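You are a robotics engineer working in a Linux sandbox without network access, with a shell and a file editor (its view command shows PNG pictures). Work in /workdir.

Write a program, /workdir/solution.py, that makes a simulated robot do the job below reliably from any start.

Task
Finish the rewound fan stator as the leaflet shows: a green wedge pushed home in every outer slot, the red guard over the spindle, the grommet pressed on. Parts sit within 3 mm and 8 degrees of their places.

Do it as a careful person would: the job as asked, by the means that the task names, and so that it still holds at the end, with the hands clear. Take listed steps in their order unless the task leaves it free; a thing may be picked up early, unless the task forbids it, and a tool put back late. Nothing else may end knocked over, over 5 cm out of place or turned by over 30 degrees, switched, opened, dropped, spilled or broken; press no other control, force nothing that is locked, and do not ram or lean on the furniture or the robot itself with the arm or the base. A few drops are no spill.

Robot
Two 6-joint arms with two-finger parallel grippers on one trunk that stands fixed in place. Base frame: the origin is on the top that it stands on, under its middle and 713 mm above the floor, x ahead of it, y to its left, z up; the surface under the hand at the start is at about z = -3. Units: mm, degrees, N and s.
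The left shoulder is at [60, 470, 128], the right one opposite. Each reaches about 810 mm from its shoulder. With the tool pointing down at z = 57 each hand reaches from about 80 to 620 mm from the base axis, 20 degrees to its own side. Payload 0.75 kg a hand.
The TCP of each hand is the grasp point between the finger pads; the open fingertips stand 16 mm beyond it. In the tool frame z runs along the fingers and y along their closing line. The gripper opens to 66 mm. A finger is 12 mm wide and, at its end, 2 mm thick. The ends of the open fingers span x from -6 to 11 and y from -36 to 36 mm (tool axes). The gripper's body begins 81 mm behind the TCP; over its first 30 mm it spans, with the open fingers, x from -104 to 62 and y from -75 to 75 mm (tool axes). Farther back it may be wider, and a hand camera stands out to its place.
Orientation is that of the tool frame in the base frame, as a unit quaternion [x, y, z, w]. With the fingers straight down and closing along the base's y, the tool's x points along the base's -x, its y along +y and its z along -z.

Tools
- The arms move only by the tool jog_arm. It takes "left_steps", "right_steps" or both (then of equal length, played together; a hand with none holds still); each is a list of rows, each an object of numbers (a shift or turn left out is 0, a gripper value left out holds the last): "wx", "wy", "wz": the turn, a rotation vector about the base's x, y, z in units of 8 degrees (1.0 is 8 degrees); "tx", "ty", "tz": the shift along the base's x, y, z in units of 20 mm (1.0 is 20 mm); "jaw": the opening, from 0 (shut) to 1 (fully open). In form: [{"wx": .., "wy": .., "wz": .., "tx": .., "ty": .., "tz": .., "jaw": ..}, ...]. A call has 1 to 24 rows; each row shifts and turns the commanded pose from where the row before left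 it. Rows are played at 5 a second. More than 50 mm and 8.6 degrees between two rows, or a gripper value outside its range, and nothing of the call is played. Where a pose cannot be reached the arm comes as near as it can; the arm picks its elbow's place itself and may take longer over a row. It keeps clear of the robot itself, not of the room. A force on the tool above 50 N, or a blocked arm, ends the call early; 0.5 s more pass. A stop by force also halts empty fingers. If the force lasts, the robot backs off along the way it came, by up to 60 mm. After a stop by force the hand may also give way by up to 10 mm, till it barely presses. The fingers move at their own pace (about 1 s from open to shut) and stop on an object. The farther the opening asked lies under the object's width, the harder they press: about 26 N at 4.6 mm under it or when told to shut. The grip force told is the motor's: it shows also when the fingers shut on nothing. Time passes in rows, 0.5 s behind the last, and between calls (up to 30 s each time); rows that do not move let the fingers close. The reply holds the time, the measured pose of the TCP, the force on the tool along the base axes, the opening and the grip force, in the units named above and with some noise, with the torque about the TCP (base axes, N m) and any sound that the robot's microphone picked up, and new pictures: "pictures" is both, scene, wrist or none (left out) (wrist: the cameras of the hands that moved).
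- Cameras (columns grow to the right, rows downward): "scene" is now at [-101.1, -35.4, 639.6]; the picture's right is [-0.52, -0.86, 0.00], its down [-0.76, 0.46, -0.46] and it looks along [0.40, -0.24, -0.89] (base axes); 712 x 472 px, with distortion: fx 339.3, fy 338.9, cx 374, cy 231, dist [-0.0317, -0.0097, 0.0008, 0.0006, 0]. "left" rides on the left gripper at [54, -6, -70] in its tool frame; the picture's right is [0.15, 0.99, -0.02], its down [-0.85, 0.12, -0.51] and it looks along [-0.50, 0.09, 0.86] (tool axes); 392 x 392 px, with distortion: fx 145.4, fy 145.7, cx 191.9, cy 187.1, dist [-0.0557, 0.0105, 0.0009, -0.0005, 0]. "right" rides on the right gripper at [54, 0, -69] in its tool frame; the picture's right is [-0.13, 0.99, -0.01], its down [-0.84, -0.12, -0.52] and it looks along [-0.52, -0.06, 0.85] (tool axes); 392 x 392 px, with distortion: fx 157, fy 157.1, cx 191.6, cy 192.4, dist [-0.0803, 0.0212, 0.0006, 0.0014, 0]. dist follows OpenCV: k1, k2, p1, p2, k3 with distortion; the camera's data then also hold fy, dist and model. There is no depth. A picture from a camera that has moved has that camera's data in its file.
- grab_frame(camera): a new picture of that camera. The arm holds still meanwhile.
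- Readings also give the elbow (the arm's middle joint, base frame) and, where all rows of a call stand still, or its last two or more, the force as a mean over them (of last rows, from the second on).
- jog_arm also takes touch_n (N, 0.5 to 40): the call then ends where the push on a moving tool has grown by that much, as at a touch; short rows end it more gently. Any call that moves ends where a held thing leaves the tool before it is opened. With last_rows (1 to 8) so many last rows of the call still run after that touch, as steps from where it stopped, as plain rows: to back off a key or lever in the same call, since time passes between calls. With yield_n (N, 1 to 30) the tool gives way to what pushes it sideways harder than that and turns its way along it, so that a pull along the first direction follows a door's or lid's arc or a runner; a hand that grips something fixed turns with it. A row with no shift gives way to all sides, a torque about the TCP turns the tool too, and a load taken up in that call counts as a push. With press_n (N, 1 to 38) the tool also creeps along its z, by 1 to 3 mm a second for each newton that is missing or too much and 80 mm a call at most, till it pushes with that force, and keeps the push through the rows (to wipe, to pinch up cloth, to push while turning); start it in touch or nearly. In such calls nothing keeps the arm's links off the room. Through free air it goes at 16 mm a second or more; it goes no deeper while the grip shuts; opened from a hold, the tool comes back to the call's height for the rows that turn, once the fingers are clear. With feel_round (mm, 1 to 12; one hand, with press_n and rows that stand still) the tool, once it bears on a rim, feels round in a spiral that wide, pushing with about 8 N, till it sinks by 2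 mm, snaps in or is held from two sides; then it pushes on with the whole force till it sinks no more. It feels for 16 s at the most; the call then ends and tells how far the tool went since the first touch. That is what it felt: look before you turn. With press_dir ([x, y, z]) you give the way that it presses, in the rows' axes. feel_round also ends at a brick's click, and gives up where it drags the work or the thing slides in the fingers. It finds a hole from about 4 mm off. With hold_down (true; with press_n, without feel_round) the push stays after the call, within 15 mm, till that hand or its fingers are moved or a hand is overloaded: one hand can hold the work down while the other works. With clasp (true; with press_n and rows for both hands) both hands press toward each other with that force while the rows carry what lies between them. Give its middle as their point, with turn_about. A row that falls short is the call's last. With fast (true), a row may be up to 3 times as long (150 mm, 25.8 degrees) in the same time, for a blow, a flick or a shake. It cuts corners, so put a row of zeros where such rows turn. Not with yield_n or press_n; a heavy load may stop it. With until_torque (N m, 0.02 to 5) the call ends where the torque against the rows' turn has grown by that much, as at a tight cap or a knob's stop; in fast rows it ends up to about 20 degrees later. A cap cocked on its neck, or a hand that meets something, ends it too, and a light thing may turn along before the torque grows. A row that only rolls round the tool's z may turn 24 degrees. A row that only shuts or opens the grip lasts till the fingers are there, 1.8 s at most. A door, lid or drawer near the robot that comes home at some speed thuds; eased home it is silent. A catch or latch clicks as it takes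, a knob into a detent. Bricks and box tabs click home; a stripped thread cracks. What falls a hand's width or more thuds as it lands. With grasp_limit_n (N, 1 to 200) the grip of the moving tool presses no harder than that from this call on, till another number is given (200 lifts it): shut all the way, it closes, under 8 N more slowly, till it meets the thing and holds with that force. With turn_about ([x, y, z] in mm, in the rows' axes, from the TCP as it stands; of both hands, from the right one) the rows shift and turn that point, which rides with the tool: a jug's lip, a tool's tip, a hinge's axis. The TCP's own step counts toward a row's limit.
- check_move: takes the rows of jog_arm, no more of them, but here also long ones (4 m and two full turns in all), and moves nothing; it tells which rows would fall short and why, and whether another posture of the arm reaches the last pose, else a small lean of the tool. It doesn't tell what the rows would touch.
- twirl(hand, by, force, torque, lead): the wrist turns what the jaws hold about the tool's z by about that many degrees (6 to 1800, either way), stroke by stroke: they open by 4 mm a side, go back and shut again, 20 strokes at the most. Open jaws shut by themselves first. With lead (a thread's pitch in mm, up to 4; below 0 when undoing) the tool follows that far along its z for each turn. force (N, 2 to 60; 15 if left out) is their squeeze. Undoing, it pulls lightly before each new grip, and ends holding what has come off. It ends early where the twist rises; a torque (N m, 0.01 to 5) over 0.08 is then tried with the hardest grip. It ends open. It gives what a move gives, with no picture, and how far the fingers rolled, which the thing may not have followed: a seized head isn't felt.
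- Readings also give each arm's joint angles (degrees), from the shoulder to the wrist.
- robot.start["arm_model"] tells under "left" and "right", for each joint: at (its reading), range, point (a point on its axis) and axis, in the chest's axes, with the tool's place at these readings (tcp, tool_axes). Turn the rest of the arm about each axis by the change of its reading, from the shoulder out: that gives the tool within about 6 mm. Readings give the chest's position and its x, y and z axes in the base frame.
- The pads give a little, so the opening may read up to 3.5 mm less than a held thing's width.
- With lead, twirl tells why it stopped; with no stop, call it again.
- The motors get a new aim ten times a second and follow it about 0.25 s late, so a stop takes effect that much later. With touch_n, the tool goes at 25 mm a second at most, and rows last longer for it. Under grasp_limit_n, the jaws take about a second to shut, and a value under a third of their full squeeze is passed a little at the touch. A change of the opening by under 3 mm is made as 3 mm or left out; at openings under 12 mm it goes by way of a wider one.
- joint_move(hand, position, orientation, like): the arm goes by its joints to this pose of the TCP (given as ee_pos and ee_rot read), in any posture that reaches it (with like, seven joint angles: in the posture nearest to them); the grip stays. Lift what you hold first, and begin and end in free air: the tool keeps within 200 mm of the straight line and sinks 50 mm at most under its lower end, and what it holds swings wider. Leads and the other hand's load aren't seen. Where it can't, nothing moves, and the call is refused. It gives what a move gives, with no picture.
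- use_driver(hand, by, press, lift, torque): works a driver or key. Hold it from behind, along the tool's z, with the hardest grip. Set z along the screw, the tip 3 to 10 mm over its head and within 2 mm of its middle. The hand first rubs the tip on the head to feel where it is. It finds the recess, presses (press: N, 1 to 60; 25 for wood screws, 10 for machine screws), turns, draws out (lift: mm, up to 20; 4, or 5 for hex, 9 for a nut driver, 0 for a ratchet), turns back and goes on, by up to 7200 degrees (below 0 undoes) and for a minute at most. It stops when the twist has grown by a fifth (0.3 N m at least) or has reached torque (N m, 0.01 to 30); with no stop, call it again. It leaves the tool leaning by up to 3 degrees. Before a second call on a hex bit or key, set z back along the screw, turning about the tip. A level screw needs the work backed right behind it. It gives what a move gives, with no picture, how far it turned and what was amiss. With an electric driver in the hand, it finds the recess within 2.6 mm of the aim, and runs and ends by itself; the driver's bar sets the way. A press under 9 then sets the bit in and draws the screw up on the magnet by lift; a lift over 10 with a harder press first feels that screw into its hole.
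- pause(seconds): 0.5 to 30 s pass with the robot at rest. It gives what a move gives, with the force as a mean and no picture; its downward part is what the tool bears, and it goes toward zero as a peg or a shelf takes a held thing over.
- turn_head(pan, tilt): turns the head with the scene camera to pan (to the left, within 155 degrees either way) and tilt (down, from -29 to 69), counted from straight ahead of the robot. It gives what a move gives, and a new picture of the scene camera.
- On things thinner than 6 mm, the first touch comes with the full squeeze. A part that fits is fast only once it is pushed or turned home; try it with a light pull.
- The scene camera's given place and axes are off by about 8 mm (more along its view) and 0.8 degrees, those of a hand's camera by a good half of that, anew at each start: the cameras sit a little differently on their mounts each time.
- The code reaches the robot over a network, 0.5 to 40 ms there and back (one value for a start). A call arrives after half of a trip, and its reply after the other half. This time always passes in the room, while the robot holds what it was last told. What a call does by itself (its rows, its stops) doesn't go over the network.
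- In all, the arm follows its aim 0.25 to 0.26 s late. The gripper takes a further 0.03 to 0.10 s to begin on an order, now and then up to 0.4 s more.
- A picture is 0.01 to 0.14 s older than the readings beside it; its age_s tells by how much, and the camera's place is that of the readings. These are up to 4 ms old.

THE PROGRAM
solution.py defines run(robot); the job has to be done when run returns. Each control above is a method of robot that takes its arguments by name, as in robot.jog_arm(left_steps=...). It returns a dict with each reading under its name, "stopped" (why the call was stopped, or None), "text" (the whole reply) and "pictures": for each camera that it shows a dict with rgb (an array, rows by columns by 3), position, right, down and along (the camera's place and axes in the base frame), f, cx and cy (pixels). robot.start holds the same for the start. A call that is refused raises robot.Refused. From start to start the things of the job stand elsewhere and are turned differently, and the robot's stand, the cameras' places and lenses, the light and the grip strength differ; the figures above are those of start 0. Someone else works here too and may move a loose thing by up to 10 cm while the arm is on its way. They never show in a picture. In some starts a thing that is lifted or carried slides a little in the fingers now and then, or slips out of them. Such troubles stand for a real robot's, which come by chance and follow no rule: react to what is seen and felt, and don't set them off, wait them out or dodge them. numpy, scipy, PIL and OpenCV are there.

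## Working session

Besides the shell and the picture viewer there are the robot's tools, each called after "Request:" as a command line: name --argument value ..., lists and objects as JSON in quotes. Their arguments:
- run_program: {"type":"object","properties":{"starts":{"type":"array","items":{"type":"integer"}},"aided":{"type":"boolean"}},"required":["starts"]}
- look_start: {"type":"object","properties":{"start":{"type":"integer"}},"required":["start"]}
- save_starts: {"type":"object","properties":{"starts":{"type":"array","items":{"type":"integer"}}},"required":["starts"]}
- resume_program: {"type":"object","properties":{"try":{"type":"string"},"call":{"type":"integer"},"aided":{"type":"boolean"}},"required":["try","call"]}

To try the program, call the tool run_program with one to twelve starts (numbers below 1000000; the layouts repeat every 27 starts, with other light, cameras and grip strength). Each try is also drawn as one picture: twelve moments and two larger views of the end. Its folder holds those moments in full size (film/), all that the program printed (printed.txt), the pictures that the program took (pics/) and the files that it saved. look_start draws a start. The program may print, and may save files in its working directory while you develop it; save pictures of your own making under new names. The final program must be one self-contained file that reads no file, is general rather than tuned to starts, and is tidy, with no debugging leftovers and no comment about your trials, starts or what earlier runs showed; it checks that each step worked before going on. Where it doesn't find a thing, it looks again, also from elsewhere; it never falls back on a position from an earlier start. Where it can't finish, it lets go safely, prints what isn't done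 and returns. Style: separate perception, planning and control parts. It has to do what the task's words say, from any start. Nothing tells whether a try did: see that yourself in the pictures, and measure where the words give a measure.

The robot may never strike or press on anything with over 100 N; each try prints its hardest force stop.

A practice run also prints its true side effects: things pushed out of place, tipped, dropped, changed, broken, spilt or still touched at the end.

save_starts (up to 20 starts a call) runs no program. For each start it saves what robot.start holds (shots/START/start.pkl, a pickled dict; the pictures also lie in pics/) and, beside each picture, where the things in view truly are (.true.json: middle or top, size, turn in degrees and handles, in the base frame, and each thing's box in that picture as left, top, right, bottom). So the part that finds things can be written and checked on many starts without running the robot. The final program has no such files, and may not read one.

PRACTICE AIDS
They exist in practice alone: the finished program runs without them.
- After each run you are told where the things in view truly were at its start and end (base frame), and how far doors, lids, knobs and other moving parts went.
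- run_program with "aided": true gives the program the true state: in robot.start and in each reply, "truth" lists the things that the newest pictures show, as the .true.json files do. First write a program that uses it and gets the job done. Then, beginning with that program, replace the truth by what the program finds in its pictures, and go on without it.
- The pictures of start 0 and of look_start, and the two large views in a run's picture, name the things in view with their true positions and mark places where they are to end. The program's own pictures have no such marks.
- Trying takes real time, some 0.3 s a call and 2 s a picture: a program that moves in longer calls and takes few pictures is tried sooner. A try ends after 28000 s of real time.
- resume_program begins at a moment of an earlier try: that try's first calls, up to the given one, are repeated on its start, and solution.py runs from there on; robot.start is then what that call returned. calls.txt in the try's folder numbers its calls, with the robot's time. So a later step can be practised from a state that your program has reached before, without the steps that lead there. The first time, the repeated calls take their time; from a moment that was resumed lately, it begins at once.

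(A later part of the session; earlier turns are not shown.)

```bash
cd /workdir; ls -la . src dev runs shots | head -120; cat src/a_head.py
```

```text
.:
total 40
drwxr-xr-x  8 agent agent 4096 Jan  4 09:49 .
drwxr-xr-x 22 root  root  4096 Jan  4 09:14 ..
drwxr-xr-x  2 agent agent 4096 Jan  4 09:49 dev
drwxr-xr-x  2 agent agent 4096 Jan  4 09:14 pics
drwxr-xr-x 14 agent agent 4096 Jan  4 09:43 runs
drwxr-xr-x 34 agent agent 4096 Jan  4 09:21 shots
-rw-r--r--  1 agent agent 5145 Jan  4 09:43 solution.py
drwxr-xr-x  2 agent agent 4096 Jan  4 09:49 src
drwxr-xr-x  3 agent agent 4096 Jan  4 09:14 start0

dev:
total 667204
drwxr-xr-x 2 agent agent      4096 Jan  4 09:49 .
drwxr-xr-x 8 agent agent      4096 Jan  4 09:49 ..
-rw-r--r-- 1 agent agent 104288144 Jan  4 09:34 006_start0.pkl
-rw-r--r-- 1 agent agent 156288444 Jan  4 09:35 006_start0b.pkl
-rw-r--r-- 1 agent agent 156289386 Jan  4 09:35 006_start0c.pkl
-rw-r--r-- 1 agent agent 104300291 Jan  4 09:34 006_start27.pkl
-rw-r--r-- 1 agent agent 156318710 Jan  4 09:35 006_start27b.pkl
-rw-r--r-- 1 agent agent       583 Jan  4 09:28 a1.py
-rw-r--r-- 1 agent agent       714 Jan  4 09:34 a2.py
-rw-r--r-- 1 agent agent      2423 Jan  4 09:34 a3.py
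-rw-r--r-- 1 agent agent      1546 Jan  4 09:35 a4.py
-rw-r--r-- 1 agent agent      1339 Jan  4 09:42 a5.py
-rw-r--r-- 1 agent agent      1607 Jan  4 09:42 a6.py
-rw-r--r-- 1 agent agent       714 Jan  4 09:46 a7.py
-rw-r--r-- 1 agent agent      3237 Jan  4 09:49 a8.py
-rw-r--r-- 1 agent agent      1838 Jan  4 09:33 cam.py
-rw-r--r-- 1 agent agent      1918 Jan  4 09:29 explore_base.py
-rw-r--r-- 1 agent agent      2077 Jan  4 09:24 kin.py
-rw-r--r-- 1 agent agent    730479 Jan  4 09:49 m.png
-rw-r--r-- 1 agent agent   1993696 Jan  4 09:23 m2.png
-rw-r--r-- 1 agent agent      7052 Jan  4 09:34 model.py
-rw-r--r-- 1 agent agent       691 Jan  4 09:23 mont.py
-rw-r--r-- 1 agent agent      1537 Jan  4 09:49 t1.py
-rw-r--r-- 1 agent agent       697 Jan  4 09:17 tab.py
-rw-r--r-- 1 agent agent      1023 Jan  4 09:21 tab2.py
-rw-r--r-- 1 agent agent   1556490 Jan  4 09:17 z0.png
-rw-r--r-- 1 agent agent   1338386 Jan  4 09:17 z1.png

runs:
total 56
drwxr-xr-x 14 agent agent 4096 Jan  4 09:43 .
drwxr-xr-x  8 agent agent 4096 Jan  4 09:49 ..
drwxr-xr-x  3 agent agent 4096 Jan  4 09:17 002_start1
drwxr-xr-x  4 agent agent 4096 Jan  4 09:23 004_start0
drwxr-xr-x  4 agent agent 4096 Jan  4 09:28 005_start0
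drwxr-xr-x  4 agent agent 4096 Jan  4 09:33 006_start0
drwxr-xr-x  4 agent agent 4096 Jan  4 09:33 006_start27
drwxr-xr-x  4 agent agent 4096 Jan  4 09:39 007_start1
drwxr-xr-x  4 agent agent 4096 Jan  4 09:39 007_start17
drwxr-xr-x  4 agent agent 4096 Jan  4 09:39 007_start2
drwxr-xr-x  4 agent agent 4096 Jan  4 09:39 007_start4
drwxr-xr-x  4 agent agent 4096 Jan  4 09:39 007_start7
drwxr-xr-x  4 agent agent 4096 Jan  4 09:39 007_start9
drwxr-xr-x  4 agent agent 4096 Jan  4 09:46 008_start0

shots:
total 136
drwxr-xr-x 34 agent agent 4096 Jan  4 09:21 .
drwxr-xr-x  8 agent agent 4096 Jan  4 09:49 ..
drwxr-xr-x  3 agent agent 4096 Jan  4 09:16 0
drwxr-xr-x  3 agent agent 4096 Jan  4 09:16 1
drwxr-xr-x  3 agent agent 4096 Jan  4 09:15 10
drwxr-xr-x  3 agent agent 4096 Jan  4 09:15 11
drwxr-xr-x  3 agent agent 4096 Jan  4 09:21 12
drwxr-xr-x  3 agent agent 4096 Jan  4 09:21 13
drwxr-xr-x  3 agent agent 4096 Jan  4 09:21 14
drwxr-xr-x  3 agent agent 4096 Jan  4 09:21 15
drwxr-xr-x  3 agent agent 4096 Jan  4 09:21 16
drwxr-xr-x  3 agent agent 4096 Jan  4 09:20 17
drwxr-xr-x  3 agent agent 4096 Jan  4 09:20 18
drwxr-xr-x  3 agent agent 4096 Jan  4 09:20 19
drwxr-xr-x  3 agent agent 4096 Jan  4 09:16 2
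drwxr-xr-x  3 agent agent 4096 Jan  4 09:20 20
drwxr-xr-x  3 agent agent 4096 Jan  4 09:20 21
drwxr-xr-x  3 agent agent 4096 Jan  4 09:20 22
drwxr-xr-x  3 agent agent 4096 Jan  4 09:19 23
drwxr-xr-x  3 agent agent 4096 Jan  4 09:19 24
drwxr-xr-x  3 agent agent 4096 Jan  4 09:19 25
drwxr-xr-x  3 agent agent 4096 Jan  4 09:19 26
drwxr-xr-x  3 agent agent 4096 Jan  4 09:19 27
drwxr-xr-x  3 agent agent 4096 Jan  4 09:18 28
drwxr-xr-x  3 agent agent 4096 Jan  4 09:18 29
drwxr-xr-x  3 agent agent 4096 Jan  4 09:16 3
drwxr-xr-x  3 agent agent 4096 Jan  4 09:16 4
drwxr-xr-x  3 agent agent 4096 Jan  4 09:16 5
drwxr-xr-x  3 agent agent 4096 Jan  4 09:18 54
drwxr-xr-x  3 agent agent 4096 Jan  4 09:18 56
drwxr-xr-x  3 agent agent 4096 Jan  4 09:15 6
drwxr-xr-x  3 agent agent 4096 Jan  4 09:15 7
drwxr-xr-x  3 agent agent 4096 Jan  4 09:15 8
drwxr-xr-x  3 agent agent 4096 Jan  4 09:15 9

src:
total 36
drwxr-xr-x 2 agent agent  4096 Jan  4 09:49 .
drwxr-xr-x 8 agent agent  4096 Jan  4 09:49 ..
-rw-r--r-- 1 agent agent  6756 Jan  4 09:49 a_head.py
-rw-r--r-- 1 agent agent 19500 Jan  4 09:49 b_track.py
"""Finish a rewound fan stator: twelve slot wedges, then the red guard, then the grommet.

Lengths are in mm, angles in radians unless they pass through DEG, poses are 4 x 4 matrices.
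The parts of this file: geometry, perception, planning, control, and the job itself.
"""
import itertools

import cv2
import numpy as np
from scipy import ndimage
from scipy.spatial.transform import Rotation

DEG = np.pi / 180
X_AXIS, Y_AXIS, Z_AXIS = np.eye(3)


class Trouble(Exception):
    """A step did not work out; the job decides whether to try it again."""


# ======================================================================================
# Geometry
# ======================================================================================

def turn(vector):
    """Rotation matrix of a rotation vector."""
    return cv2.Rodrigues(np.asarray(vector, float))[0]


def turn_vector(matrix):
    return Rotation.from_matrix(matrix[:3, :3]).as_rotvec()


def pose(place=(0, 0, 0), axes=np.eye(3)):
    matrix = np.eye(4)
    matrix[:3, :3], matrix[:3, 3] = axes, place
    return matrix


def nudge(twist):
    """The pose for a shift (first three numbers) and a turn (last three)."""
    return pose(twist[:3], turn(twist[3:]))


def flat_pose(x, y, z, yaw):
    return pose((x, y, z), turn(Z_AXIS * yaw))


def inverse(matrix):
    return pose(-matrix[:3, 3] @ matrix[:3, :3], matrix[:3, :3].T)


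def apply(matrix, points):
    return np.asarray(points, float) @ matrix[:3, :3].T + matrix[:3, 3]


def raised(matrix, height):
    return pose(Z_AXIS * height) @ matrix


def difference(goal, now):
    """Shift and turn, along the outer axes, that lead from one pose to another."""
    return np.r_[goal[:3, 3] - now[:3, 3], turn_vector(goal[:3, :3] @ now[:3, :3].T)]


def unit(vectors):
    return vectors / (np.linalg.norm(vectors, axis=-1, keepdims=True) + 1e-12)


def wrap(angle, period=2 * np.pi):
    return (angle + period / 2) % period - period / 2


def tilt_of(matrix):
    """Angle between a pose's own z axis and the vertical."""
    return np.arccos(np.clip(matrix[2, 2], -1, 1))


def ring(count, phase=0.0):
    angles = phase + np.arange(count) * 2 * np.pi / count
    return np.c_[np.cos(angles), np.sin(angles), np.zeros(count)]


class Kit:
    """Shapes of the work at scale 1; the scale at hand is measured from the pictures.

    The board's frame has its origin on the board's top under the spindle, x along the
    board towards the robot's right and y away from the robot.
    """
    BOARD_HALF, BOARD_THICK = (255.0, 68.0), 8.0
    RACKS = [(x, y) for x in (-130.0, 130.0) for y in (-20.0, 20.0)]
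    RACK_HALF, RACK_TOP, RACK_PITCH = (43.0, 10.0), 12.0, 32.0
    CORE_RADIUS, CORE_FOOT, CORE_TOP, COIL_TOP = 60.0, 29.5, 46.7, 52.0
    BOSS_RADIUS = 28.0
    HOLES, HOLE_RADIUS = 18.65 * ring(6, 12 * DEG), 4.0
    HUB_RADIUS, SPINDLE_RADIUS, BORE_RADIUS, SPINDLE_TOP = 9.0, 7.2, 4.3, 96.5
    SLOT_ANGLES, SLOT_RADIUS = (15 + 30 * np.arange(12)) * DEG, 55.8
    WEDGE_LENGTH, WEDGE_WIDTH, WEDGE_THICK = 31.0, 5.6, 2.3
    TAPER_LENGTH, NOSE_WIDTH, NOSE_THICK = 2.5, 3.2, 1.0


class Fingers:
    """Outline of one finger in the tool's frame; y counts outward from half the opening."""
    FRONT = np.array([8.4, 0.0, 16.0])
    BACK = np.array([-1.2, 0.0, 16.0])
    OUTER = np.array([8.4, 1.5, 16.0])
    OUTER_RISE = np.array([0.19, 0.45, -1.0])
    BACK_RISE = np.array([-0.37, 0.11, -1.0])
    KNUCKLE = np.array([27.0, 10.0, -44.0])
    TIP = np.array([3.6, 0.0, 16.0])
    FULL_OPENING = 66.0

    @staticmethod
    def placed(points, side, opening):
        return (np.asarray(points) + Y_AXIS * opening / 2) * (1, side, 1)


class Chain:
    """Kinematics of one arm as its motors read it."""
    MOVING = [0, 1, 3, 4, 5, 6]

    def __init__(self, start, side):
        model, chest = start["arm_model"][side], np.array(start["chest position"])
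        self.side = side
        self.rest = np.array(model["at"])[self.MOVING] * DEG
        self.limits = np.array(model["range"])[self.MOVING] * DEG
        self.points = np.array(model["point"])[self.MOVING] + chest
        self.axes = unit(np.array(model["axis"])[self.MOVING])
        tool_axes = Rotation.from_matrix(np.array(model["tool_axes"]).T).as_matrix()
        self.tool = pose(model["tcp"] + chest, tool_axes)

    def _links(self, joints):
        moved, axes, points = np.eye(4), [], []
        for axis, point, angle in zip(self.axes, self.points, joints - self.rest):
            axes.append(moved[:3, :3] @ axis)
            points.append(apply(moved, point))
            spin = turn(axis * angle)
            moved = moved @ pose(point - spin @ point, spin)
        return moved @ self.tool, np.array(axes), np.array(points)

    def forward(self, joints):
        return self._links(joints)[0]

    def jacobian(self, joints, point=(0, 0, 0)):
        tool, axes, points = self._links(joints)
        return np.vstack([np.cross(axes, apply(tool, point) - points).T, axes.T])

    def gravity(self, joints):
        """Torque (N m) of the arm's own weight on each joint."""
        tool, axes, points = self._links(joints)
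        masses = [(0.8, (points[1] + points[2]) / 2, 2), (0.75, (points[2] + points[4]) / 2, 3),
                  (1.0, points[4] + 90 * tool[:3, 2], 6)]
        torque = np.zeros(6)
        for mass, centre, carried in masses:
            lever = (centre - points[:carried]) * mass * 9.81e-3
            torque[:carried] += lever[:, 0] * axes[:carried, 1] - lever[:, 1] * axes[:carried, 0]
        return torque

    def solve(self, goal, joints):
        """Joints near the given ones that put the tool at the goal, or None."""
        for _ in range(30):
            error = difference(goal, self.forward(joints))
            if np.abs(error).max() < 1e-5:
                return joints
            step = np.linalg.lstsq(self.jacobian(joints), error, rcond=None)[0]
            joints = joints + step * min(1.0, 0.4 / np.abs(step).max())
            joints = np.clip(joints, self.limits[:, 0], self.limits[:, 1])
        return None

    def joints_of(self, reading):
        """The joint readings, sharpened by the finer reading of the tool's pose."""
        joints = np.array(reading[self.side + "_joint angles"])[self.MOVING] * DEG
        weights = np.repeat([1 / 0.08, 1 / 0.0007], 3)
        error = difference(self.pose_of(reading), self.forward(joints)) * weights
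        system = np.vstack([self.jacobian(joints) * weights[:, None], np.eye(6) / 0.001])
        return joints + np.linalg.lstsq(system, np.r_[error, np.zeros(6)], rcond=None)[0]

    def pose_of(self, reading):
        axes = Rotation.from_quat(reading[self.side + "_ee_rot"]).as_matrix()
        return pose(reading[self.side + "_ee_pos"], axes)
```

```bash
cd /workdir; cat src/b_track.py
```

```text
# ======================================================================================
# Perception: pictures, and where the hand truly is against the board
# ======================================================================================

def sample(image, pixels):
    return ndimage.map_coordinates(image, [pixels[..., 1], pixels[..., 0]], order=1,
                                   mode="nearest")


class Picture:
    """One picture with its lens. `camera` and `tool` are poses in the base frame."""

    def __init__(self, data, chain=None, reading=None):
        self.rgb = cv2.GaussianBlur(np.asarray(data["rgb"], np.float32), (0, 0), 0.6)
        self.size = np.array(self.rgb.shape[1::-1])
        self.focal = np.array([data["f"], data.get("fy", data["f"])], float)
        self.centre = np.array([data["cx"], data["cy"]], float)
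        self.distortion = np.array(data.get("dist", np.zeros(5)), float)
        self.lens = np.zeros(3)
        axes = Rotation.from_matrix(np.array([data["right"], data["down"], data["along"]]).T)
        self.camera = pose(data["position"], axes.as_matrix())
        self.tool = self.joints = self.opening = None
        self.maps = {}
        if chain is not None:
            self.tool, self.joints = chain.pose_of(reading), chain.joints_of(reading)
            self.opening = reading[chain.side + "_opening"]

    @property
    def eye(self):
        return self.camera[:3, 3]

    def project(self, points):
        local = (points - self.eye) @ self.camera[:3, :3]
        depth = np.maximum(local[..., 2], 1e-3)
        x, y = local[..., 0] / depth, local[..., 1] / depth
        k1, k2, p1, p2, k3 = self.distortion
        r2 = np.minimum(x * x + y * y, 4.0)
        radial = 1 + r2 * (k1 + r2 * (k2 + r2 * k3))
        skew = 2 * np.clip(p1 * y + p2 * x, -0.02, 0.02)
        bent = np.stack([x * (radial + skew) + p2 * r2, y * (radial + skew) + p1 * r2], -1)
        return bent * self.focal * (1 + self.lens[0]) + self.centre + self.lens[1:]

    def frames(self, pixels, border=2):
        return ((pixels >= border) & (pixels <= self.size - 1 - border)).all(-1)

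    def finger_gap(self, points):
        """How far (mm, at the fingertips) the lines of sight pass clear of the fingers."""
        if self.tool is None:
            return np.full(len(points), np.inf)
        to_tool = inverse(self.tool)
        eye = apply(to_tool, self.eye)

        def shadow(local):
            reach = (Fingers.TIP[2] - eye[2]) / np.maximum(local[..., 2:] - eye[2], 1e-3)
            return (eye + (local - eye) * reach)[..., :2]

        seen, gap = shadow(apply(to_tool, points)), np.inf
        outline = [Fingers.BACK + 45 * Fingers.BACK_RISE, Fingers.BACK, Fingers.FRONT,
                   Fingers.OUTER, Fingers.OUTER + 45 * Fingers.OUTER_RISE, Fingers.KNUCKLE]
        for side in (1, -1):
            corners = shadow(Fingers.placed(outline, side, self.opening))
            along = unit(np.diff(corners[:5], axis=0))
            outward = side * np.c_[along[:, 1], -along[:, 0]]
            past = seen @ outward.T - (corners[:4] * outward).sum(1)
            past[:, 3] = np.minimum(past[:, 3], seen[:, 0] - corners[5, 0])
            gap = np.minimum(gap, past.max(1))
        return gap


def behind_cylinder(eye, points, radius, foot, top):
    """Which points an upright cylinder about the origin hides from the eye."""
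    sight = eye - points
    enter, leave = (np.clip((z - points[:, 2]) / sight[:, 2], 0, 1) for z in (foot, top))
    nearest = -(points[:, :2] * sight[:, :2]).sum(1) / ((sight[:, :2] ** 2).sum(1) + 1e-9)
    passing = points[:, :2] + np.clip(nearest, enter, leave)[:, None] * sight[:, :2]
    return (leave > enter) & (np.hypot(*passing.T) < radius)


def behind_box(eye, points, low, high):
    sight = eye - points + 1e-9
    first, second = (low - points) / sight, (high - points) / sight
    enter, leave = np.minimum(first, second).max(1), np.maximum(first, second).min(1)
    return leave > np.maximum(enter, 0)


def behind_work(eye, points):
    """Which points the stator or a rack hides (all in the board's frame, at scale 1)."""
    hidden = behind_cylinder(eye, points, Kit.CORE_RADIUS, Kit.CORE_FOOT, Kit.CORE_TOP)
    hidden |= behind_cylinder(eye, points, Kit.SPINDLE_RADIUS, Kit.CORE_TOP, Kit.SPINDLE_TOP)
    for centre in np.array(Kit.RACKS):
        hidden |= behind_box(eye, points, np.r_[centre - Kit.RACK_HALF, -1],
                             np.r_[centre + Kit.RACK_HALF, Kit.RACK_TOP])
    return hidden


def ground_height(x, y):
    """Height of the bench, board, rack or stator at places in the board's frame (scale 1)."""
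    on_board = (np.abs(x) < Kit.BOARD_HALF[0]) & (np.abs(y) < Kit.BOARD_HALF[1])
    rack_x, rack_y = Kit.RACKS[-1]
    on_rack = ((np.abs(np.abs(x) - rack_x) < Kit.RACK_HALF[0])
               & (np.abs(np.abs(y) - rack_y) < Kit.RACK_HALF[1]))
    return np.select([np.hypot(x, y) < Kit.CORE_RADIUS, on_rack, on_board],
                     [Kit.CORE_TOP, Kit.RACK_TOP, 0.0], -Kit.BOARD_THICK)


def search_board(picture, around, reach, yaws, scale):
    """Best match of the board's pattern of warm and neutral colours: (score, x, y, yaw)."""
    cell = 4.0
    rgb = cv2.GaussianBlur(picture.rgb, (0, 0), 1.0)
    warmth = (rgb[..., 0] - rgb[..., 2]) / (rgb.sum(2) + 60)
    x, y = np.meshgrid(np.arange(-70, 71) * cell, np.arange(-23, 24) * cell)
    height = ground_height(x / scale, y / scale)
    pattern = ((height == 0) | (height == Kit.CORE_TOP)).astype(np.float32)
    margin = int(reach / cell)
    wide = np.meshgrid(np.arange(-70 - margin, 71 + margin), np.arange(-23 - margin, 24 + margin))
    grid = np.stack([*wide, 0 * wide[0]], -1).reshape(-1, 3) * cell
    best = (-1.0,)
    for yaw in yaws:
        frame = flat_pose(*around, yaw)
        points = apply(frame, grid)
        pixels = picture.project(points)
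        seen = picture.frames(pixels) & (picture.finger_gap(points) > 0)
        if seen.sum() < 100:
            continue
        plan = sample(warmth, pixels)
        plan[~seen] = np.percentile(plan[seen], [20, 90]).mean()
        eye = apply(inverse(frame), picture.eye)
        face = -eye[:2] * Kit.CORE_TOP / (eye[2] / scale - Kit.CORE_TOP)
        steel = np.hypot(x - face[0], y - face[1]) < 34 * eye[2] / (eye[2] / scale - Kit.CORE_TOP)
        scores = cv2.matchTemplate(plan.reshape(wide[0].shape), pattern * ~steel,
                                   cv2.TM_CCOEFF_NORMED)
        _, score, _, (column, row) = cv2.minMaxLoc(scores)
        place = apply(frame, [(column - margin) * cell, (row - margin) * cell, 0])
        best = max(best, (score, place[0], place[1], yaw))
    return best


def find_steps(image, pixels, normals, reach):
    """Strongest fall of the image along each normal: its pixel, and whether it is clear."""
    offsets = np.arange(-reach - 1, reach + 1.01, 0.5)
    profiles = sample(image, pixels[:, None] + offsets[None, :, None] * normals[:, None])
    falls = profiles[:, :-4] - profiles[:, 4:]
    peak, rows = falls.argmax(1), np.arange(len(pixels))
    clear = (peak > 0) & (peak < falls.shape[1] - 1) & (falls[rows, peak] > 8)
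    peak = np.clip(peak, 1, falls.shape[1] - 2)
    before, at, after = (falls[rows, peak + k] for k in (-1, 0, 1))
    shift = offsets[peak + 2] + 0.25 * (before - after) / np.minimum(before - 2 * at + after, -1e-6)
    return pixels + shift[:, None] * normals, clear


class Outline:
    """Points on the edges of board, racks and stator, with the way to their darker side."""
    BOARD, RACK, HOLE, RIM, BORE = range(5)

    def __init__(self):
        pieces = self._rectangle((0, 0), Kit.BOARD_HALF, 0, (50, 14), self.BOARD)
        for centre in Kit.RACKS:
            pieces += self._rectangle(centre, Kit.RACK_HALF, Kit.RACK_TOP, (16, 6), self.RACK)
        face, top = Z_AXIS * Kit.CORE_TOP, Z_AXIS * Kit.SPINDLE_TOP
        for centre in Kit.HOLES:
            pieces.append((face + centre + Kit.HOLE_RADIUS * ring(12), -ring(12), self.HOLE))
        rim = ring(72, 2.5 * DEG)
        pieces.append((face + Kit.CORE_RADIUS * rim, rim, self.RIM))
        pieces.append((top + Kit.BORE_RADIUS * ring(8), -ring(8), self.BORE))
        self.points = np.vstack([piece[0] for piece in pieces])
        self.outward = np.vstack([piece[1] for piece in pieces])
        self.kinds = np.concatenate([np.full(len(piece[0]), piece[2]) for piece in pieces])

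    @staticmethod
    def _rectangle(centre, half, height, counts, kind):
        pieces = []
        for along, side in itertools.product((0, 1), (1, -1)):
            outward = side * np.eye(3)[1 - along]
            span = np.linspace(3 - half[along], half[along] - 3, counts[along])
            points = (*centre, height) + outward * half[1 - along] + np.outer(span, np.eye(3)[along])
            pieces.append((points, np.tile(outward, (len(span), 1)), kind))
        return pieces

    def plain_from(self, eye):
        """Which points show as clean outlines from this place in the board's frame."""
        sight = eye - self.points
        facing = (sight * self.outward).sum(1) / sight[:, 2]
        low = self.kinds <= self.RACK
        spoilt = low & (facing > 0) | (self.kinds == self.RIM) & (facing < -0.15)
        spoilt |= low & behind_cylinder(eye, self.points, Kit.CORE_RADIUS + 3, Kit.CORE_FOOT - 5,
                                        Kit.COIL_TOP)
        spoilt |= (self.kinds != self.BORE) & behind_cylinder(
            eye, self.points, Kit.HUB_RADIUS + 2, Kit.CORE_TOP, Kit.SPINDLE_TOP + 2)
        return ~spoilt


class Tracker:
    """A Kalman filter on the arm's errors, the hand camera's mount and the work's pose.

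    Every picture of the hand camera is matched to the work's outline, which tells where
    the tool truly is; between pictures the corrected joint readings carry that on.
    """
    JOINTS, FLEX, MOUNT, LENS = slice(0, 6), slice(6, 9), slice(9, 15), slice(15, 18)
    BLOOM, BOARD, SCALE, STATOR, PLAY = slice(18, 20), slice(20, 24), 24, slice(25, 28), slice(28, 34)
    SPREAD = np.r_[np.array([1.2, 1, 1.2, 3, 3, 3]) * DEG, [0.15 * DEG] * 3, [6] * 3, [0.6 * DEG] * 3,
                   0.004, 0.5, 0.5, 0.2, 0.2, 20, 20, 8, 4 * DEG, 0.05, 0.2, 0.2, 2 * DEG,
                   [0.3] * 3, [0.12 * DEG] * 3]

    def __init__(self, chain, picture, board):
        self.chain, self.outline = chain, Outline()
        self.mount = inverse(picture.tool) @ picture.camera
        self.state = np.zeros(len(self.SPREAD))
        self.state[self.BOARD], self.state[self.SCALE], self.state[self.BLOOM] = board, 1.06, 0.2
        self.first_guess = self.state.copy()
        self.covariance = np.diag(self.SPREAD ** 2)
        self.last_joints = picture.joints
        self.covered = set()

    @property
    def scale(self):
        return self.state[self.SCALE]

    @property
    def board(self):
        return flat_pose(*self.state[self.BOARD])

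    @property
    def stator(self):
        x, y, yaw = self.state[self.STATOR]
        return self.board @ flat_pose(x, y, 0, yaw)

    @property
    def camera_on_tool(self):
        return self.mount @ nudge(self.state[self.MOUNT])

    def on_board(self, points):
        """Points of the base frame in the board's frame, at scale 1."""
        return apply(inverse(self.board), points) / self.scale

    def _joint_errors(self, joints, state):
        errors = state[self.JOINTS].copy()
        errors[2:5] += state[self.FLEX] * (self.chain.gravity(joints)[2:5] - (3.9, 0, 0))
        return errors

    def tool(self, joints, state=None):
        """Where the tool truly is at these joint readings."""
        state = self.state if state is None else state
        true_joints = joints + self._joint_errors(joints, state)
        return self.chain.forward(true_joints) @ nudge(state[self.PLAY])

    def joints_for(self, goal, near):
        """The joint readings at which the tool truly is at the goal, or None."""
        true_joints = self.chain.solve(goal @ inverse(nudge(self.state[self.PLAY])), near)
        if true_joints is None:
            return None
        return true_joints - self._joint_errors(true_joints - self.state[self.JOINTS], self.state)

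    def place(self, picture, state=None):
        """Give a picture of the hand camera its corrected poses."""
        state = self.state if state is None else state
        picture.tool = self.tool(picture.joints, state)
        picture.camera = picture.tool @ self.mount @ nudge(state[self.MOUNT])
        picture.lens = state[self.LENS].copy()

    def loosen(self, shift, yaw, stator_yaw):
        """Allow for the work having moved by about this much."""
        index = np.r_[self.BOARD, self.STATOR]
        self.covariance[index, index] += np.square([shift, shift, 0, yaw, 0.05, 0.05, stator_yaw])

    def _outline_points(self, state, index, outward=0.0):
        points = (self.outline.points[index] + outward * self.outline.outward[index])
        points = points * state[self.SCALE]
        x, y, yaw = state[self.STATOR]
        turning = self.outline.kinds[index] >= Outline.HOLE
        points[turning] = apply(flat_pose(x, y, 0, yaw), points[turning])
        return apply(flat_pose(*state[self.BOARD]), points)

    def _match_outline(self, picture, state, reach):
        """Edges near the expected outline: their misfit by state, and how many were due."""
        self.place(picture, state)
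        eye = apply(inverse(flat_pose(*state[self.BOARD])), picture.eye) / state[self.SCALE]
        index = np.flatnonzero(self.outline.plain_from(eye)
                               & ~np.isin(self.outline.kinds, list(self.covered)))
        points = self._outline_points(state, index)
        pixels = picture.project(points)
        due = picture.frames(pixels, 5) & (picture.finger_gap(points) > 1.5 + 0.7 * reach)
        index, points, pixels = index[due], points[due], pixels[due]
        outward = self._outline_points(state, index, 0.1) - points
        along = unit(picture.project(points + np.cross(Z_AXIS, outward)) - pixels)
        normals = np.c_[along[:, 1], -along[:, 0]]
        normals *= np.sign(((picture.project(points + outward) - pixels) * normals).sum(1))[:, None]
        wooden = self.outline.kinds[index] == Outline.BOARD
        found, clear = find_steps(picture.rgb[..., 2], pixels, normals, reach)
        found[wooden], clear[wooden] = find_steps(picture.rgb[..., 0] - picture.rgb[..., 2],
                                                  pixels[wooden], normals[wooden], reach)

        def misfit(trial):
            self.place(picture, trial)
            expected = picture.project(self._outline_points(trial, index[clear]))
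            bloom = np.where(wooden[clear], *trial[self.BLOOM])
            return ((found[clear] - expected) * normals[clear]).sum(1) - bloom
        return misfit, len(index)

    def _update(self, misfit, state, mean, covariance, tolerance):
        """One robust Gauss-Newton update; returns the new state and covariance."""
        base = misfit(state)
        slopes = np.array([base - misfit(state + step) for step in np.diag(self.SPREAD) * 1e-3]).T * 1e3
        prior = np.linalg.inv(covariance / np.outer(self.SPREAD, self.SPREAD))
        pull, step = prior @ ((mean - state) / self.SPREAD), np.zeros(len(state))
        noise = max(0.45, tolerance)
        for widen in (3, 2, 1.5, 1, 1, 1):
            weights = (1 + ((base - slopes @ step) / (tolerance * widen)) ** 2) ** -2 / noise ** 2
            information = prior + slopes.T @ (slopes * weights[:, None])
            step = np.linalg.solve(information, pull + slopes.T @ (weights * base))
        spread = np.linalg.inv(information) * np.outer(self.SPREAD, self.SPREAD)
        return state + step * self.SPREAD, (spread + spread.T) / 2

    def absorb(self, picture, reaches=(5, 3, 2), guess=None):
        """Learn from a picture of the hand camera. False if the work isn't where expected."""
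        moved = np.abs(picture.joints - self.last_joints).max()
        fading = np.ones(len(self.state))
        fading[self.PLAY] = 0.9 * np.exp(-moved / (25 * DEG))
        mean = self.state * fading
        prior = self.covariance * np.outer(fading, fading) + np.diag((1 - fading ** 2) * self.SPREAD ** 2)
        state = mean if guess is None else guess
        for reach in reaches:
            misfit, due = self._match_outline(picture, state, reach)
            state, covariance = self._update(misfit, state, mean, prior, 0.25 * reach)
        fitting = (np.abs(misfit(state)) < 0.7).sum()
        picture.quality = (fitting, due)
        accepted = fitting >= max(30, 0.55 * due)
        if accepted:
            self.state, self.covariance, self.last_joints = state, covariance, picture.joints
        self.place(picture)
        return accepted

    def catch(self, picture):
        """As absorb, for when the work may be some centimetres from where it is expected."""
        if self.absorb(picture, (10, 7, 5, 3, 2)):
            return True
        x, y, z, yaw = self.state[self.BOARD]
        match = search_board(picture, (x, y, z), 60, yaw + np.arange(-12, 13, 2) * DEG, self.scale)
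        if match[0] < 0.3:
            return False
        guess = self.state.copy()
        guess[self.BOARD] = match[1], match[2], z, match[3]
        return self.absorb(picture, (14, 10, 7, 5, 5, 3, 2), guess)

    def revise(self, pictures):
        """Go through the first pictures again, now that it is known how to read them."""
        guess, self.state = self.state, self.first_guess.copy()
        self.covariance = np.diag(self.SPREAD ** 2)
        taken = [picture for picture in pictures if self.absorb(picture, (4, 2), guess)]
        for picture in taken:
            self.place(picture)
        return taken

    def absorb_fingers(self, pictures):
        """Find the fingers' outline in the mean of pictures taken at one opening."""
        picture, strokes = pictures[-1], []
        darkness = -np.mean([each.rgb.mean(2) for each in pictures], 0)
        opening = np.mean([each.opening for each in pictures])
        for side, (start, end, count) in itertools.product((1, -1), [
                (Fingers.OUTER + 35 * Fingers.OUTER_RISE, Fingers.OUTER, 14),
                (Fingers.FRONT, Fingers.BACK, 5),
                (Fingers.BACK, Fingers.BACK + 45 * Fingers.BACK_RISE, 14)]):
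            points = Fingers.placed(np.linspace(start, end, count + 2)[1:-1], side, opening)
            strokes.append((points, points + 0.1 * side * unit(points[-1] - points[0])))
        points, ahead = (np.vstack(part) for part in zip(*strokes))
        state = self.state
        for reach in (7, 4, 2):
            self.place(picture, state)
            pixels = picture.project(apply(picture.tool, points))
            along = unit(picture.project(apply(picture.tool, ahead)) - pixels)
            normals = np.c_[-along[:, 1], along[:, 0]]
            found, clear = find_steps(darkness, pixels, normals, reach)

            def misfit(trial):
                self.place(picture, trial)
                return ((found - picture.project(apply(picture.tool, points))) * normals).sum(1)[clear]
            state, covariance = self._update(misfit, state, self.state, self.covariance, 0.25 * reach)
        accepted = (np.abs(misfit(state)) < 0.8).sum() > 0.6 * len(points)
        picture.quality = (np.abs(misfit(state)) < 0.8).sum(), np.median(np.abs(misfit(state)))
        if accepted:
            self.state, self.covariance = state, covariance
        return accepted
```

```bash
cd /workdir; cat dev/explore_base.py; echo ------; cat dev/cam.py; echo ------; cat dev/mont.py; echo -----; cat dev/t1.py; echo -----; cat solution.py | tail -90
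```

```text
import pickle
import numpy as np
from scipy.spatial.transform import Rotation as Rot

class Log:
    def __init__(s, robot):
        s.r = robot; s.items = [('start', {}, robot.start)]; s.last = robot.start; s.tag=''
        s.Refused = robot.Refused; s.start = robot.start
    def __getattr__(s, n):
        f = getattr(s.r, n)
        def g(**k):
            out = f(**k); out['tag']=s.tag; s.items.append((n, k, out))
            if 'right_ee_pos' in out: s.last = out
            return out
        return g
    def save(s):
        pickle.dump(s.items, open('log.pkl', 'wb'))

def down(yaw):
    return Rot.from_euler('z', yaw, degrees=True) * Rot.from_quat([0, 1, 0, 0])

class Arm:
    def __init__(s, r, side='right'):
        s.r = r; s.side = side
        s.p = np.array(r.last[side + '_ee_pos']); s.R = Rot.from_quat(r.last[side + '_ee_rot'])
    def meas(s):
        return np.array(s.r.last[s.side + '_ee_pos']), Rot.from_quat(s.r.last[s.side + '_ee_rot'])
    def go(s, p, R=None, step=25, hold=1, jaw=None, **k):
        R = s.R if R is None else R
        d = np.array(p, float) - s.p; w = np.degrees((R * s.R.inv()).as_rotvec())
        n = int(max(1, np.ceil(np.linalg.norm(d) / step), np.ceil(np.linalg.norm(w) / 8)))
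        row = dict(zip(['tx', 'ty', 'tz', 'wx', 'wy', 'wz'], map(float, np.r_[d / 20 / n, w / 8 / n])))
        if jaw is not None: row['jaw'] = jaw
        rows = [row] * n + [{'tx':0.0}] * hold
        while rows:
            out = s.r.jog_arm(**{s.side + '_steps': rows[:24]}, **(k if len(rows) <= 24 else {})); rows = rows[24:]
        s.p = np.array(p, float); s.R = R
        m, Rm = s.meas()
        out['cmd']=(s.p.copy(), s.R.as_quat())
        0 and print(len(s.r.items)-1, 'cmd', s.p.round(1), 'err', (m - s.p).round(1), np.degrees((Rm * R.inv()).as_rotvec()).round(2), 'F', out[s.side + '_wrist_force'], 'op', out[s.side+'_opening'], out['stopped'])
        return out
------
import numpy as np, cv2, pickle
from scipy.spatial.transform import Rotation as Rot
class Cam:
    def __init__(s,pic):
        s.rgb=pic['rgb']; s.K=np.array([[pic['f'],0,pic['cx']],[0,pic.get('fy',pic['f']),pic['cy']],[0,0,1.]]); s.d=np.array(pic['dist'],float)
        s.R=Rot.from_matrix(np.array([pic['right'],pic['down'],pic['along']]).T).as_matrix(); s.p=np.array(pic['position'],float)
    def pix(s,c):
        z=np.maximum(c[...,2],1e-3); x=c[...,0]/z;y=c[...,1]/z; r2=np.minimum(x*x+y*y,6); k1,k2,p1,p2,k3=s.d
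        g=1+r2*(k1+r2*(k2+r2*k3))
        return np.stack([s.K[0,0]*(x*g+2*p1*x*y+p2*(r2+2*x*x))+s.K[0,2],s.K[1,1]*(y*g+p1*(r2+2*y*y)+2*p2*x*y)+s.K[1,2]],-1)
    def proj(s,P): return s.pix((np.asarray(P,float)-s.p)@s.R)
    def rayc(s,uv):
        uv=np.asarray(uv,float); n=cv2.undistortPointsIter(uv.reshape(-1,1,2),s.K,s.d,None,None,(3,50,1e-8)).reshape(uv.shape)
        return np.concatenate([n,np.ones(uv.shape[:-1]+(1,))],-1)
    def ray(s,uv): return s.rayc(uv)@s.R.T
    def onz(s,uv,z):
        r=s.ray(uv); return s.p+r*((z-s.p[2])/r[...,2])[...,None]
def load(run,side='right'):
    L=pickle.load(open(f'runs/{run}/log.pkl','rb')); V=[]; last=None
    for i,(n,k,o) in enumerate(L):
        if 'right_ee_pos' in o: last=o
        if side in o.get('pictures',{}):
            c=Cam(o['pictures'][side]); c.o=last; c.tag=o.get('tag','start'); c.i=i; V.append(c)
    return L,V
def mont(ims,cols,path,sc=1):
    ims=[cv2.resize(i,None,fx=sc,fy=sc,interpolation=cv2.INTER_CUBIC if sc>1 else cv2.INTER_AREA) for i in ims]
    h=max(i.shape[0] for i in ims);w=max(i.shape[1] for i in ims); W=np.zeros((h*((len(ims)+cols-1)//cols),w*cols,3),np.uint8)
    for k,i in enumerate(ims): W[k//cols*h:k//cols*h+i.shape[0],k%cols*w:k%cols*w+i.shape[1]]=i if i.ndim==3 else i[...,None]
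    cv2.imwrite(path,W[...,::-1])
------
import sys
from PIL import Image, ImageDraw
# usage: mont.py out cols scale files... (file may have :x0,y0,x1,y1)
out,cols,sc=sys.argv[1],int(sys.argv[2]),float(sys.argv[3]); ims=[]
for f in sys.argv[4:]:
    box=None
    if ':' in f: f,b=f.split(':'); box=tuple(map(int,b.split(',')))
    im=Image.open(f).convert('RGB')
    if box: im=im.crop(box)
    im=im.resize((int(im.width*sc),int(im.height*sc)),Image.BICUBIC); ImageDraw.Draw(im).text((2,2),f.split('/')[-1],fill=(255,255,0)); ims.append(im)
w=max(i.width for i in ims);h=max(i.height for i in ims)
W=Image.new('RGB',(w*cols,h*((len(ims)+cols-1)//cols)))
for i,im in enumerate(ims): W.paste(im,((i%cols)*w,(i//cols)*h))
W.save(out)
-----
import pickle,sys,time,json,glob
exec(open('src/a_head.py').read()+open('src/b_track.py').read())
np.set_printoptions(precision=2,suppress=True,linewidth=200)
if 'scene' in sys.argv:
  for s in sorted(int(p.split('/')[1]) for p in glob.glob('shots/*')):
    d=pickle.load(open(f'shots/{s}/start.pkl','rb')); t=time.time()
    m=search_board(Picture(d['pictures']['scene']),(280,-100,5),300,np.arange(-135,-44,2.5)*DEG,1.06)
    T={t['name']:t for f in glob.glob(f'shots/{s}/pics/*.true.json') for t in json.load(open(f))['things']}.get('rewound fan stator',{'centre':[0,0],'yaw':0})
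    print(s,round(m[0],2),np.round([m[1]-T['centre'][0],m[2]-T['centre'][1],m[3]/DEG-T['yaw']]),round(time.time()-t,1),end=' | ')
for s in [1,4,7,9,17]:
    L=pickle.load(open(f'runs/007_start{s}/log.pkl','rb')); st=L[0][2]; ch=Chain(st,'right'); t=time.time()
    m=search_board(Picture(st['pictures']['scene']),(280,-100,5),300,np.arange(-135,-44,2.5)*DEG,1.06)
    P=[Picture(o['pictures']['right'],ch,o) for n,k,o in L if o.get('tag')=='survey' and o['pictures']]
    tr=Tracker(ch,P[0],(m[1],m[2],5,m[3]))
    print('\n',s,[(int(tr.catch(p)),*map(int,p.quality)) for p in P]); Q=tr.revise(P); print(len(Q),tr.absorb_fingers(P),P[-1].quality,round(time.time()-t,1))
    x=tr.state; print(x[:9]/DEG,tr.camera_on_tool[:3,3]-tr.mount[:3,3],x[15]*100,x[16:20],x[20:23],x[23]/DEG,x[24]*510,x[25:27],x[27]/DEG)
    T={t['name']:t for n,k,o in L[:12][::-1] for t in o.get('truth',[])}['wedging board']; print(T['centre'],T['size'],T['yaw'],T['foot_top_z'])
-----
        s.p = np.array(r.last[side + '_ee_pos']); s.R = Rot.from_quat(r.last[side + '_ee_rot'])
    def meas(s):
        return np.array(s.r.last[s.side + '_ee_pos']), Rot.from_quat(s.r.last[s.side + '_ee_rot'])
    def go(s, p, R=None, step=25, hold=1, jaw=None, **k):
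        R = s.R if R is None else R
        d = np.array(p, float) - s.p; w = np.degrees((R * s.R.inv()).as_rotvec())
        n = int(max(1, np.ceil(np.linalg.norm(d) / step), np.ceil(np.linalg.norm(w) / 8)))
        row = dict(zip(['tx', 'ty', 'tz', 'wx', 'wy', 'wz'], map(float, np.r_[d / 20 / n, w / 8 / n])))
        if jaw is not None: row['jaw'] = jaw
        rows = [row] * n + [{'tx':0.0}] * hold
        while rows:
            out = s.r.jog_arm(**{s.side + '_steps': rows[:24]}, **(k if len(rows) <= 24 else {})); rows = rows[24:]
        s.p = np.array(p, float); s.R = R
        m, Rm = s.meas()
        out['cmd']=(s.p.copy(), s.R.as_quat())
        0 and print(len(s.r.items)-1, 'cmd', s.p.round(1), 'err', (m - s.p).round(1), np.degrees((Rm * R.inv()).as_rotvec()).round(2), 'F', out[s.side + '_wrist_force'], 'op', out[s.side+'_opening'], out['stopped'])
        return out
import numpy as np
from scipy.spatial.transform import Rotation as Rot
J6=[0,1,3,4,5,6]
def rodr(v):
    th=np.linalg.norm(v)
    if th<1e-12: return np.eye(3)
    k=v/th; K=np.array([[0,-k[2],k[1]],[k[2],0,-k[0]],[-k[1],k[0],0]])
    return np.eye(3)+np.sin(th)*K+(1-np.cos(th))*K@K
class Kin:
    def __init__(s,start,side='right'):
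        m=start['arm_model'][side]; s.side=side
        ch=np.array(start['chest position'])
        s.q0=np.radians(np.array(m['at'])[J6]); s.pt=np.array(m['point'])[J6]+ch
        ax=np.array(m['axis'])[J6]; s.ax=ax/np.linalg.norm(ax,axis=1)[:,None]
        s.p0=np.array(m['tcp'])+ch; s.R0=Rot.from_matrix(np.array(m['tool_axes']).T).as_matrix()
        Rq=Rot.from_quat(start[side+'_ee_rot']).as_matrix()
        s.alt=(np.abs(s.R0-Rq).max(),np.abs(s.R0.T-Rq).max())
        if s.alt[1]<s.alt[0]: s.R0=s.R0.T
    def chain(s,q):
        R=np.eye(3);t=np.zeros(3);A=[];P=[]
        for a,p,d in zip(s.ax,s.pt,q-s.q0):
            A.append(R@a);P.append(R@p+t)
            Rj=rodr(a*d); t=t+R@(p-Rj@p); R=R@Rj
        return R@s.p0+t,R@s.R0,np.array(A),np.array(P)
    def fk(s,q): return s.chain(q)[:2]
    def jac(s,q):
        p,R,A,P=s.chain(q); return np.vstack([np.cross(A,p-P).T,A.T])
    def ik(s,p,R,q):
        q=q.copy()
        for _ in range(40):
            p1,R1=s.fk(q); e=np.r_[p-p1,Rot.from_matrix(R@R1.T).as_rotvec()]
            d=np.linalg.solve(s.jac(q),e); q+=d*min(1,0.3/max(np.abs(d).max(),1e-9))
            if np.abs(d).max()<1e-7: break
        return q
    def joints(s,o):
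        qr=np.radians(np.array(o[s.side+'_joint angles'])[J6]); p,R=s.fk(qr); J=s.jac(qr)
        e=np.r_[np.array(o[s.side+'_ee_pos'])-p,(Rot.from_quat(o[s.side+'_ee_rot'])*Rot.from_matrix(R).inv()).as_rotvec()]
        W=np.r_[[1/0.08]*3,[1/0.0007]*3]
        A=np.vstack([J*W[:,None],np.eye(6)/0.001]); d=np.linalg.lstsq(A,np.r_[e*W,np.zeros(6)],rcond=None)[0]
        s.e=e
        return qr+d
    def tau(s,o):
        q=s.joints(o); J=s.jac(q); J[:3]/=1000
        return J.T@np.r_[o[s.side+'_wrist_force'],o[s.side+'_ft_torque']]

def run(robot):
    r = Log(robot)
    try:
        a = Arm(r); K = Kin(robot.start)
        r.tag='jm'
        p=a.p.copy(); o=r.joint_move(hand='right',position=p.tolist(),orientation=down(0).as_quat().tolist()); a.R=down(0); o['cmd']=(p,a.R.as_quat())
        r.tag='go'
        o = a.go([150, -120, 200], down(40))
        o = a.go([150, -120, 80], down(40),hold=3)
        o = a.go([150, -120, 86], down(40),hold=3)
        for st in [0.01,0.1,0.3]:
            for ax in (0,1):
                r.tag=f't{st}_{ax}'
                for i in range(16): a.go(a.p+np.eye(3)[ax]*st,hold=2)
        r.tag='z'
        for i in range(20): a.go(a.p+[0,0,-1],hold=2)
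        r.tag='zslow'
        for i in range(12): a.go(a.p+[0,0,-1.5],step=0.3,hold=2)
        r.tag='xslow'
        for i in range(12): a.go(a.p+[-1.5,0,0],step=0.3,hold=2)
        r.tag='sh'
        q0 = K.ik(a.p, a.R.as_matrix(), K.joints(o))
        for i in range(16):
            q0[1]+=np.radians(0.15); p,R=K.fk(q0); a.go(p,Rot.from_matrix(R),hold=2)
        r.tag='jaw'
        for j in [0.5,0.2,0.1,0.0,0.1,0.15,0.05,0.12]: a.go(a.p,jaw=j,hold=2)
    finally:
        r.save()
```

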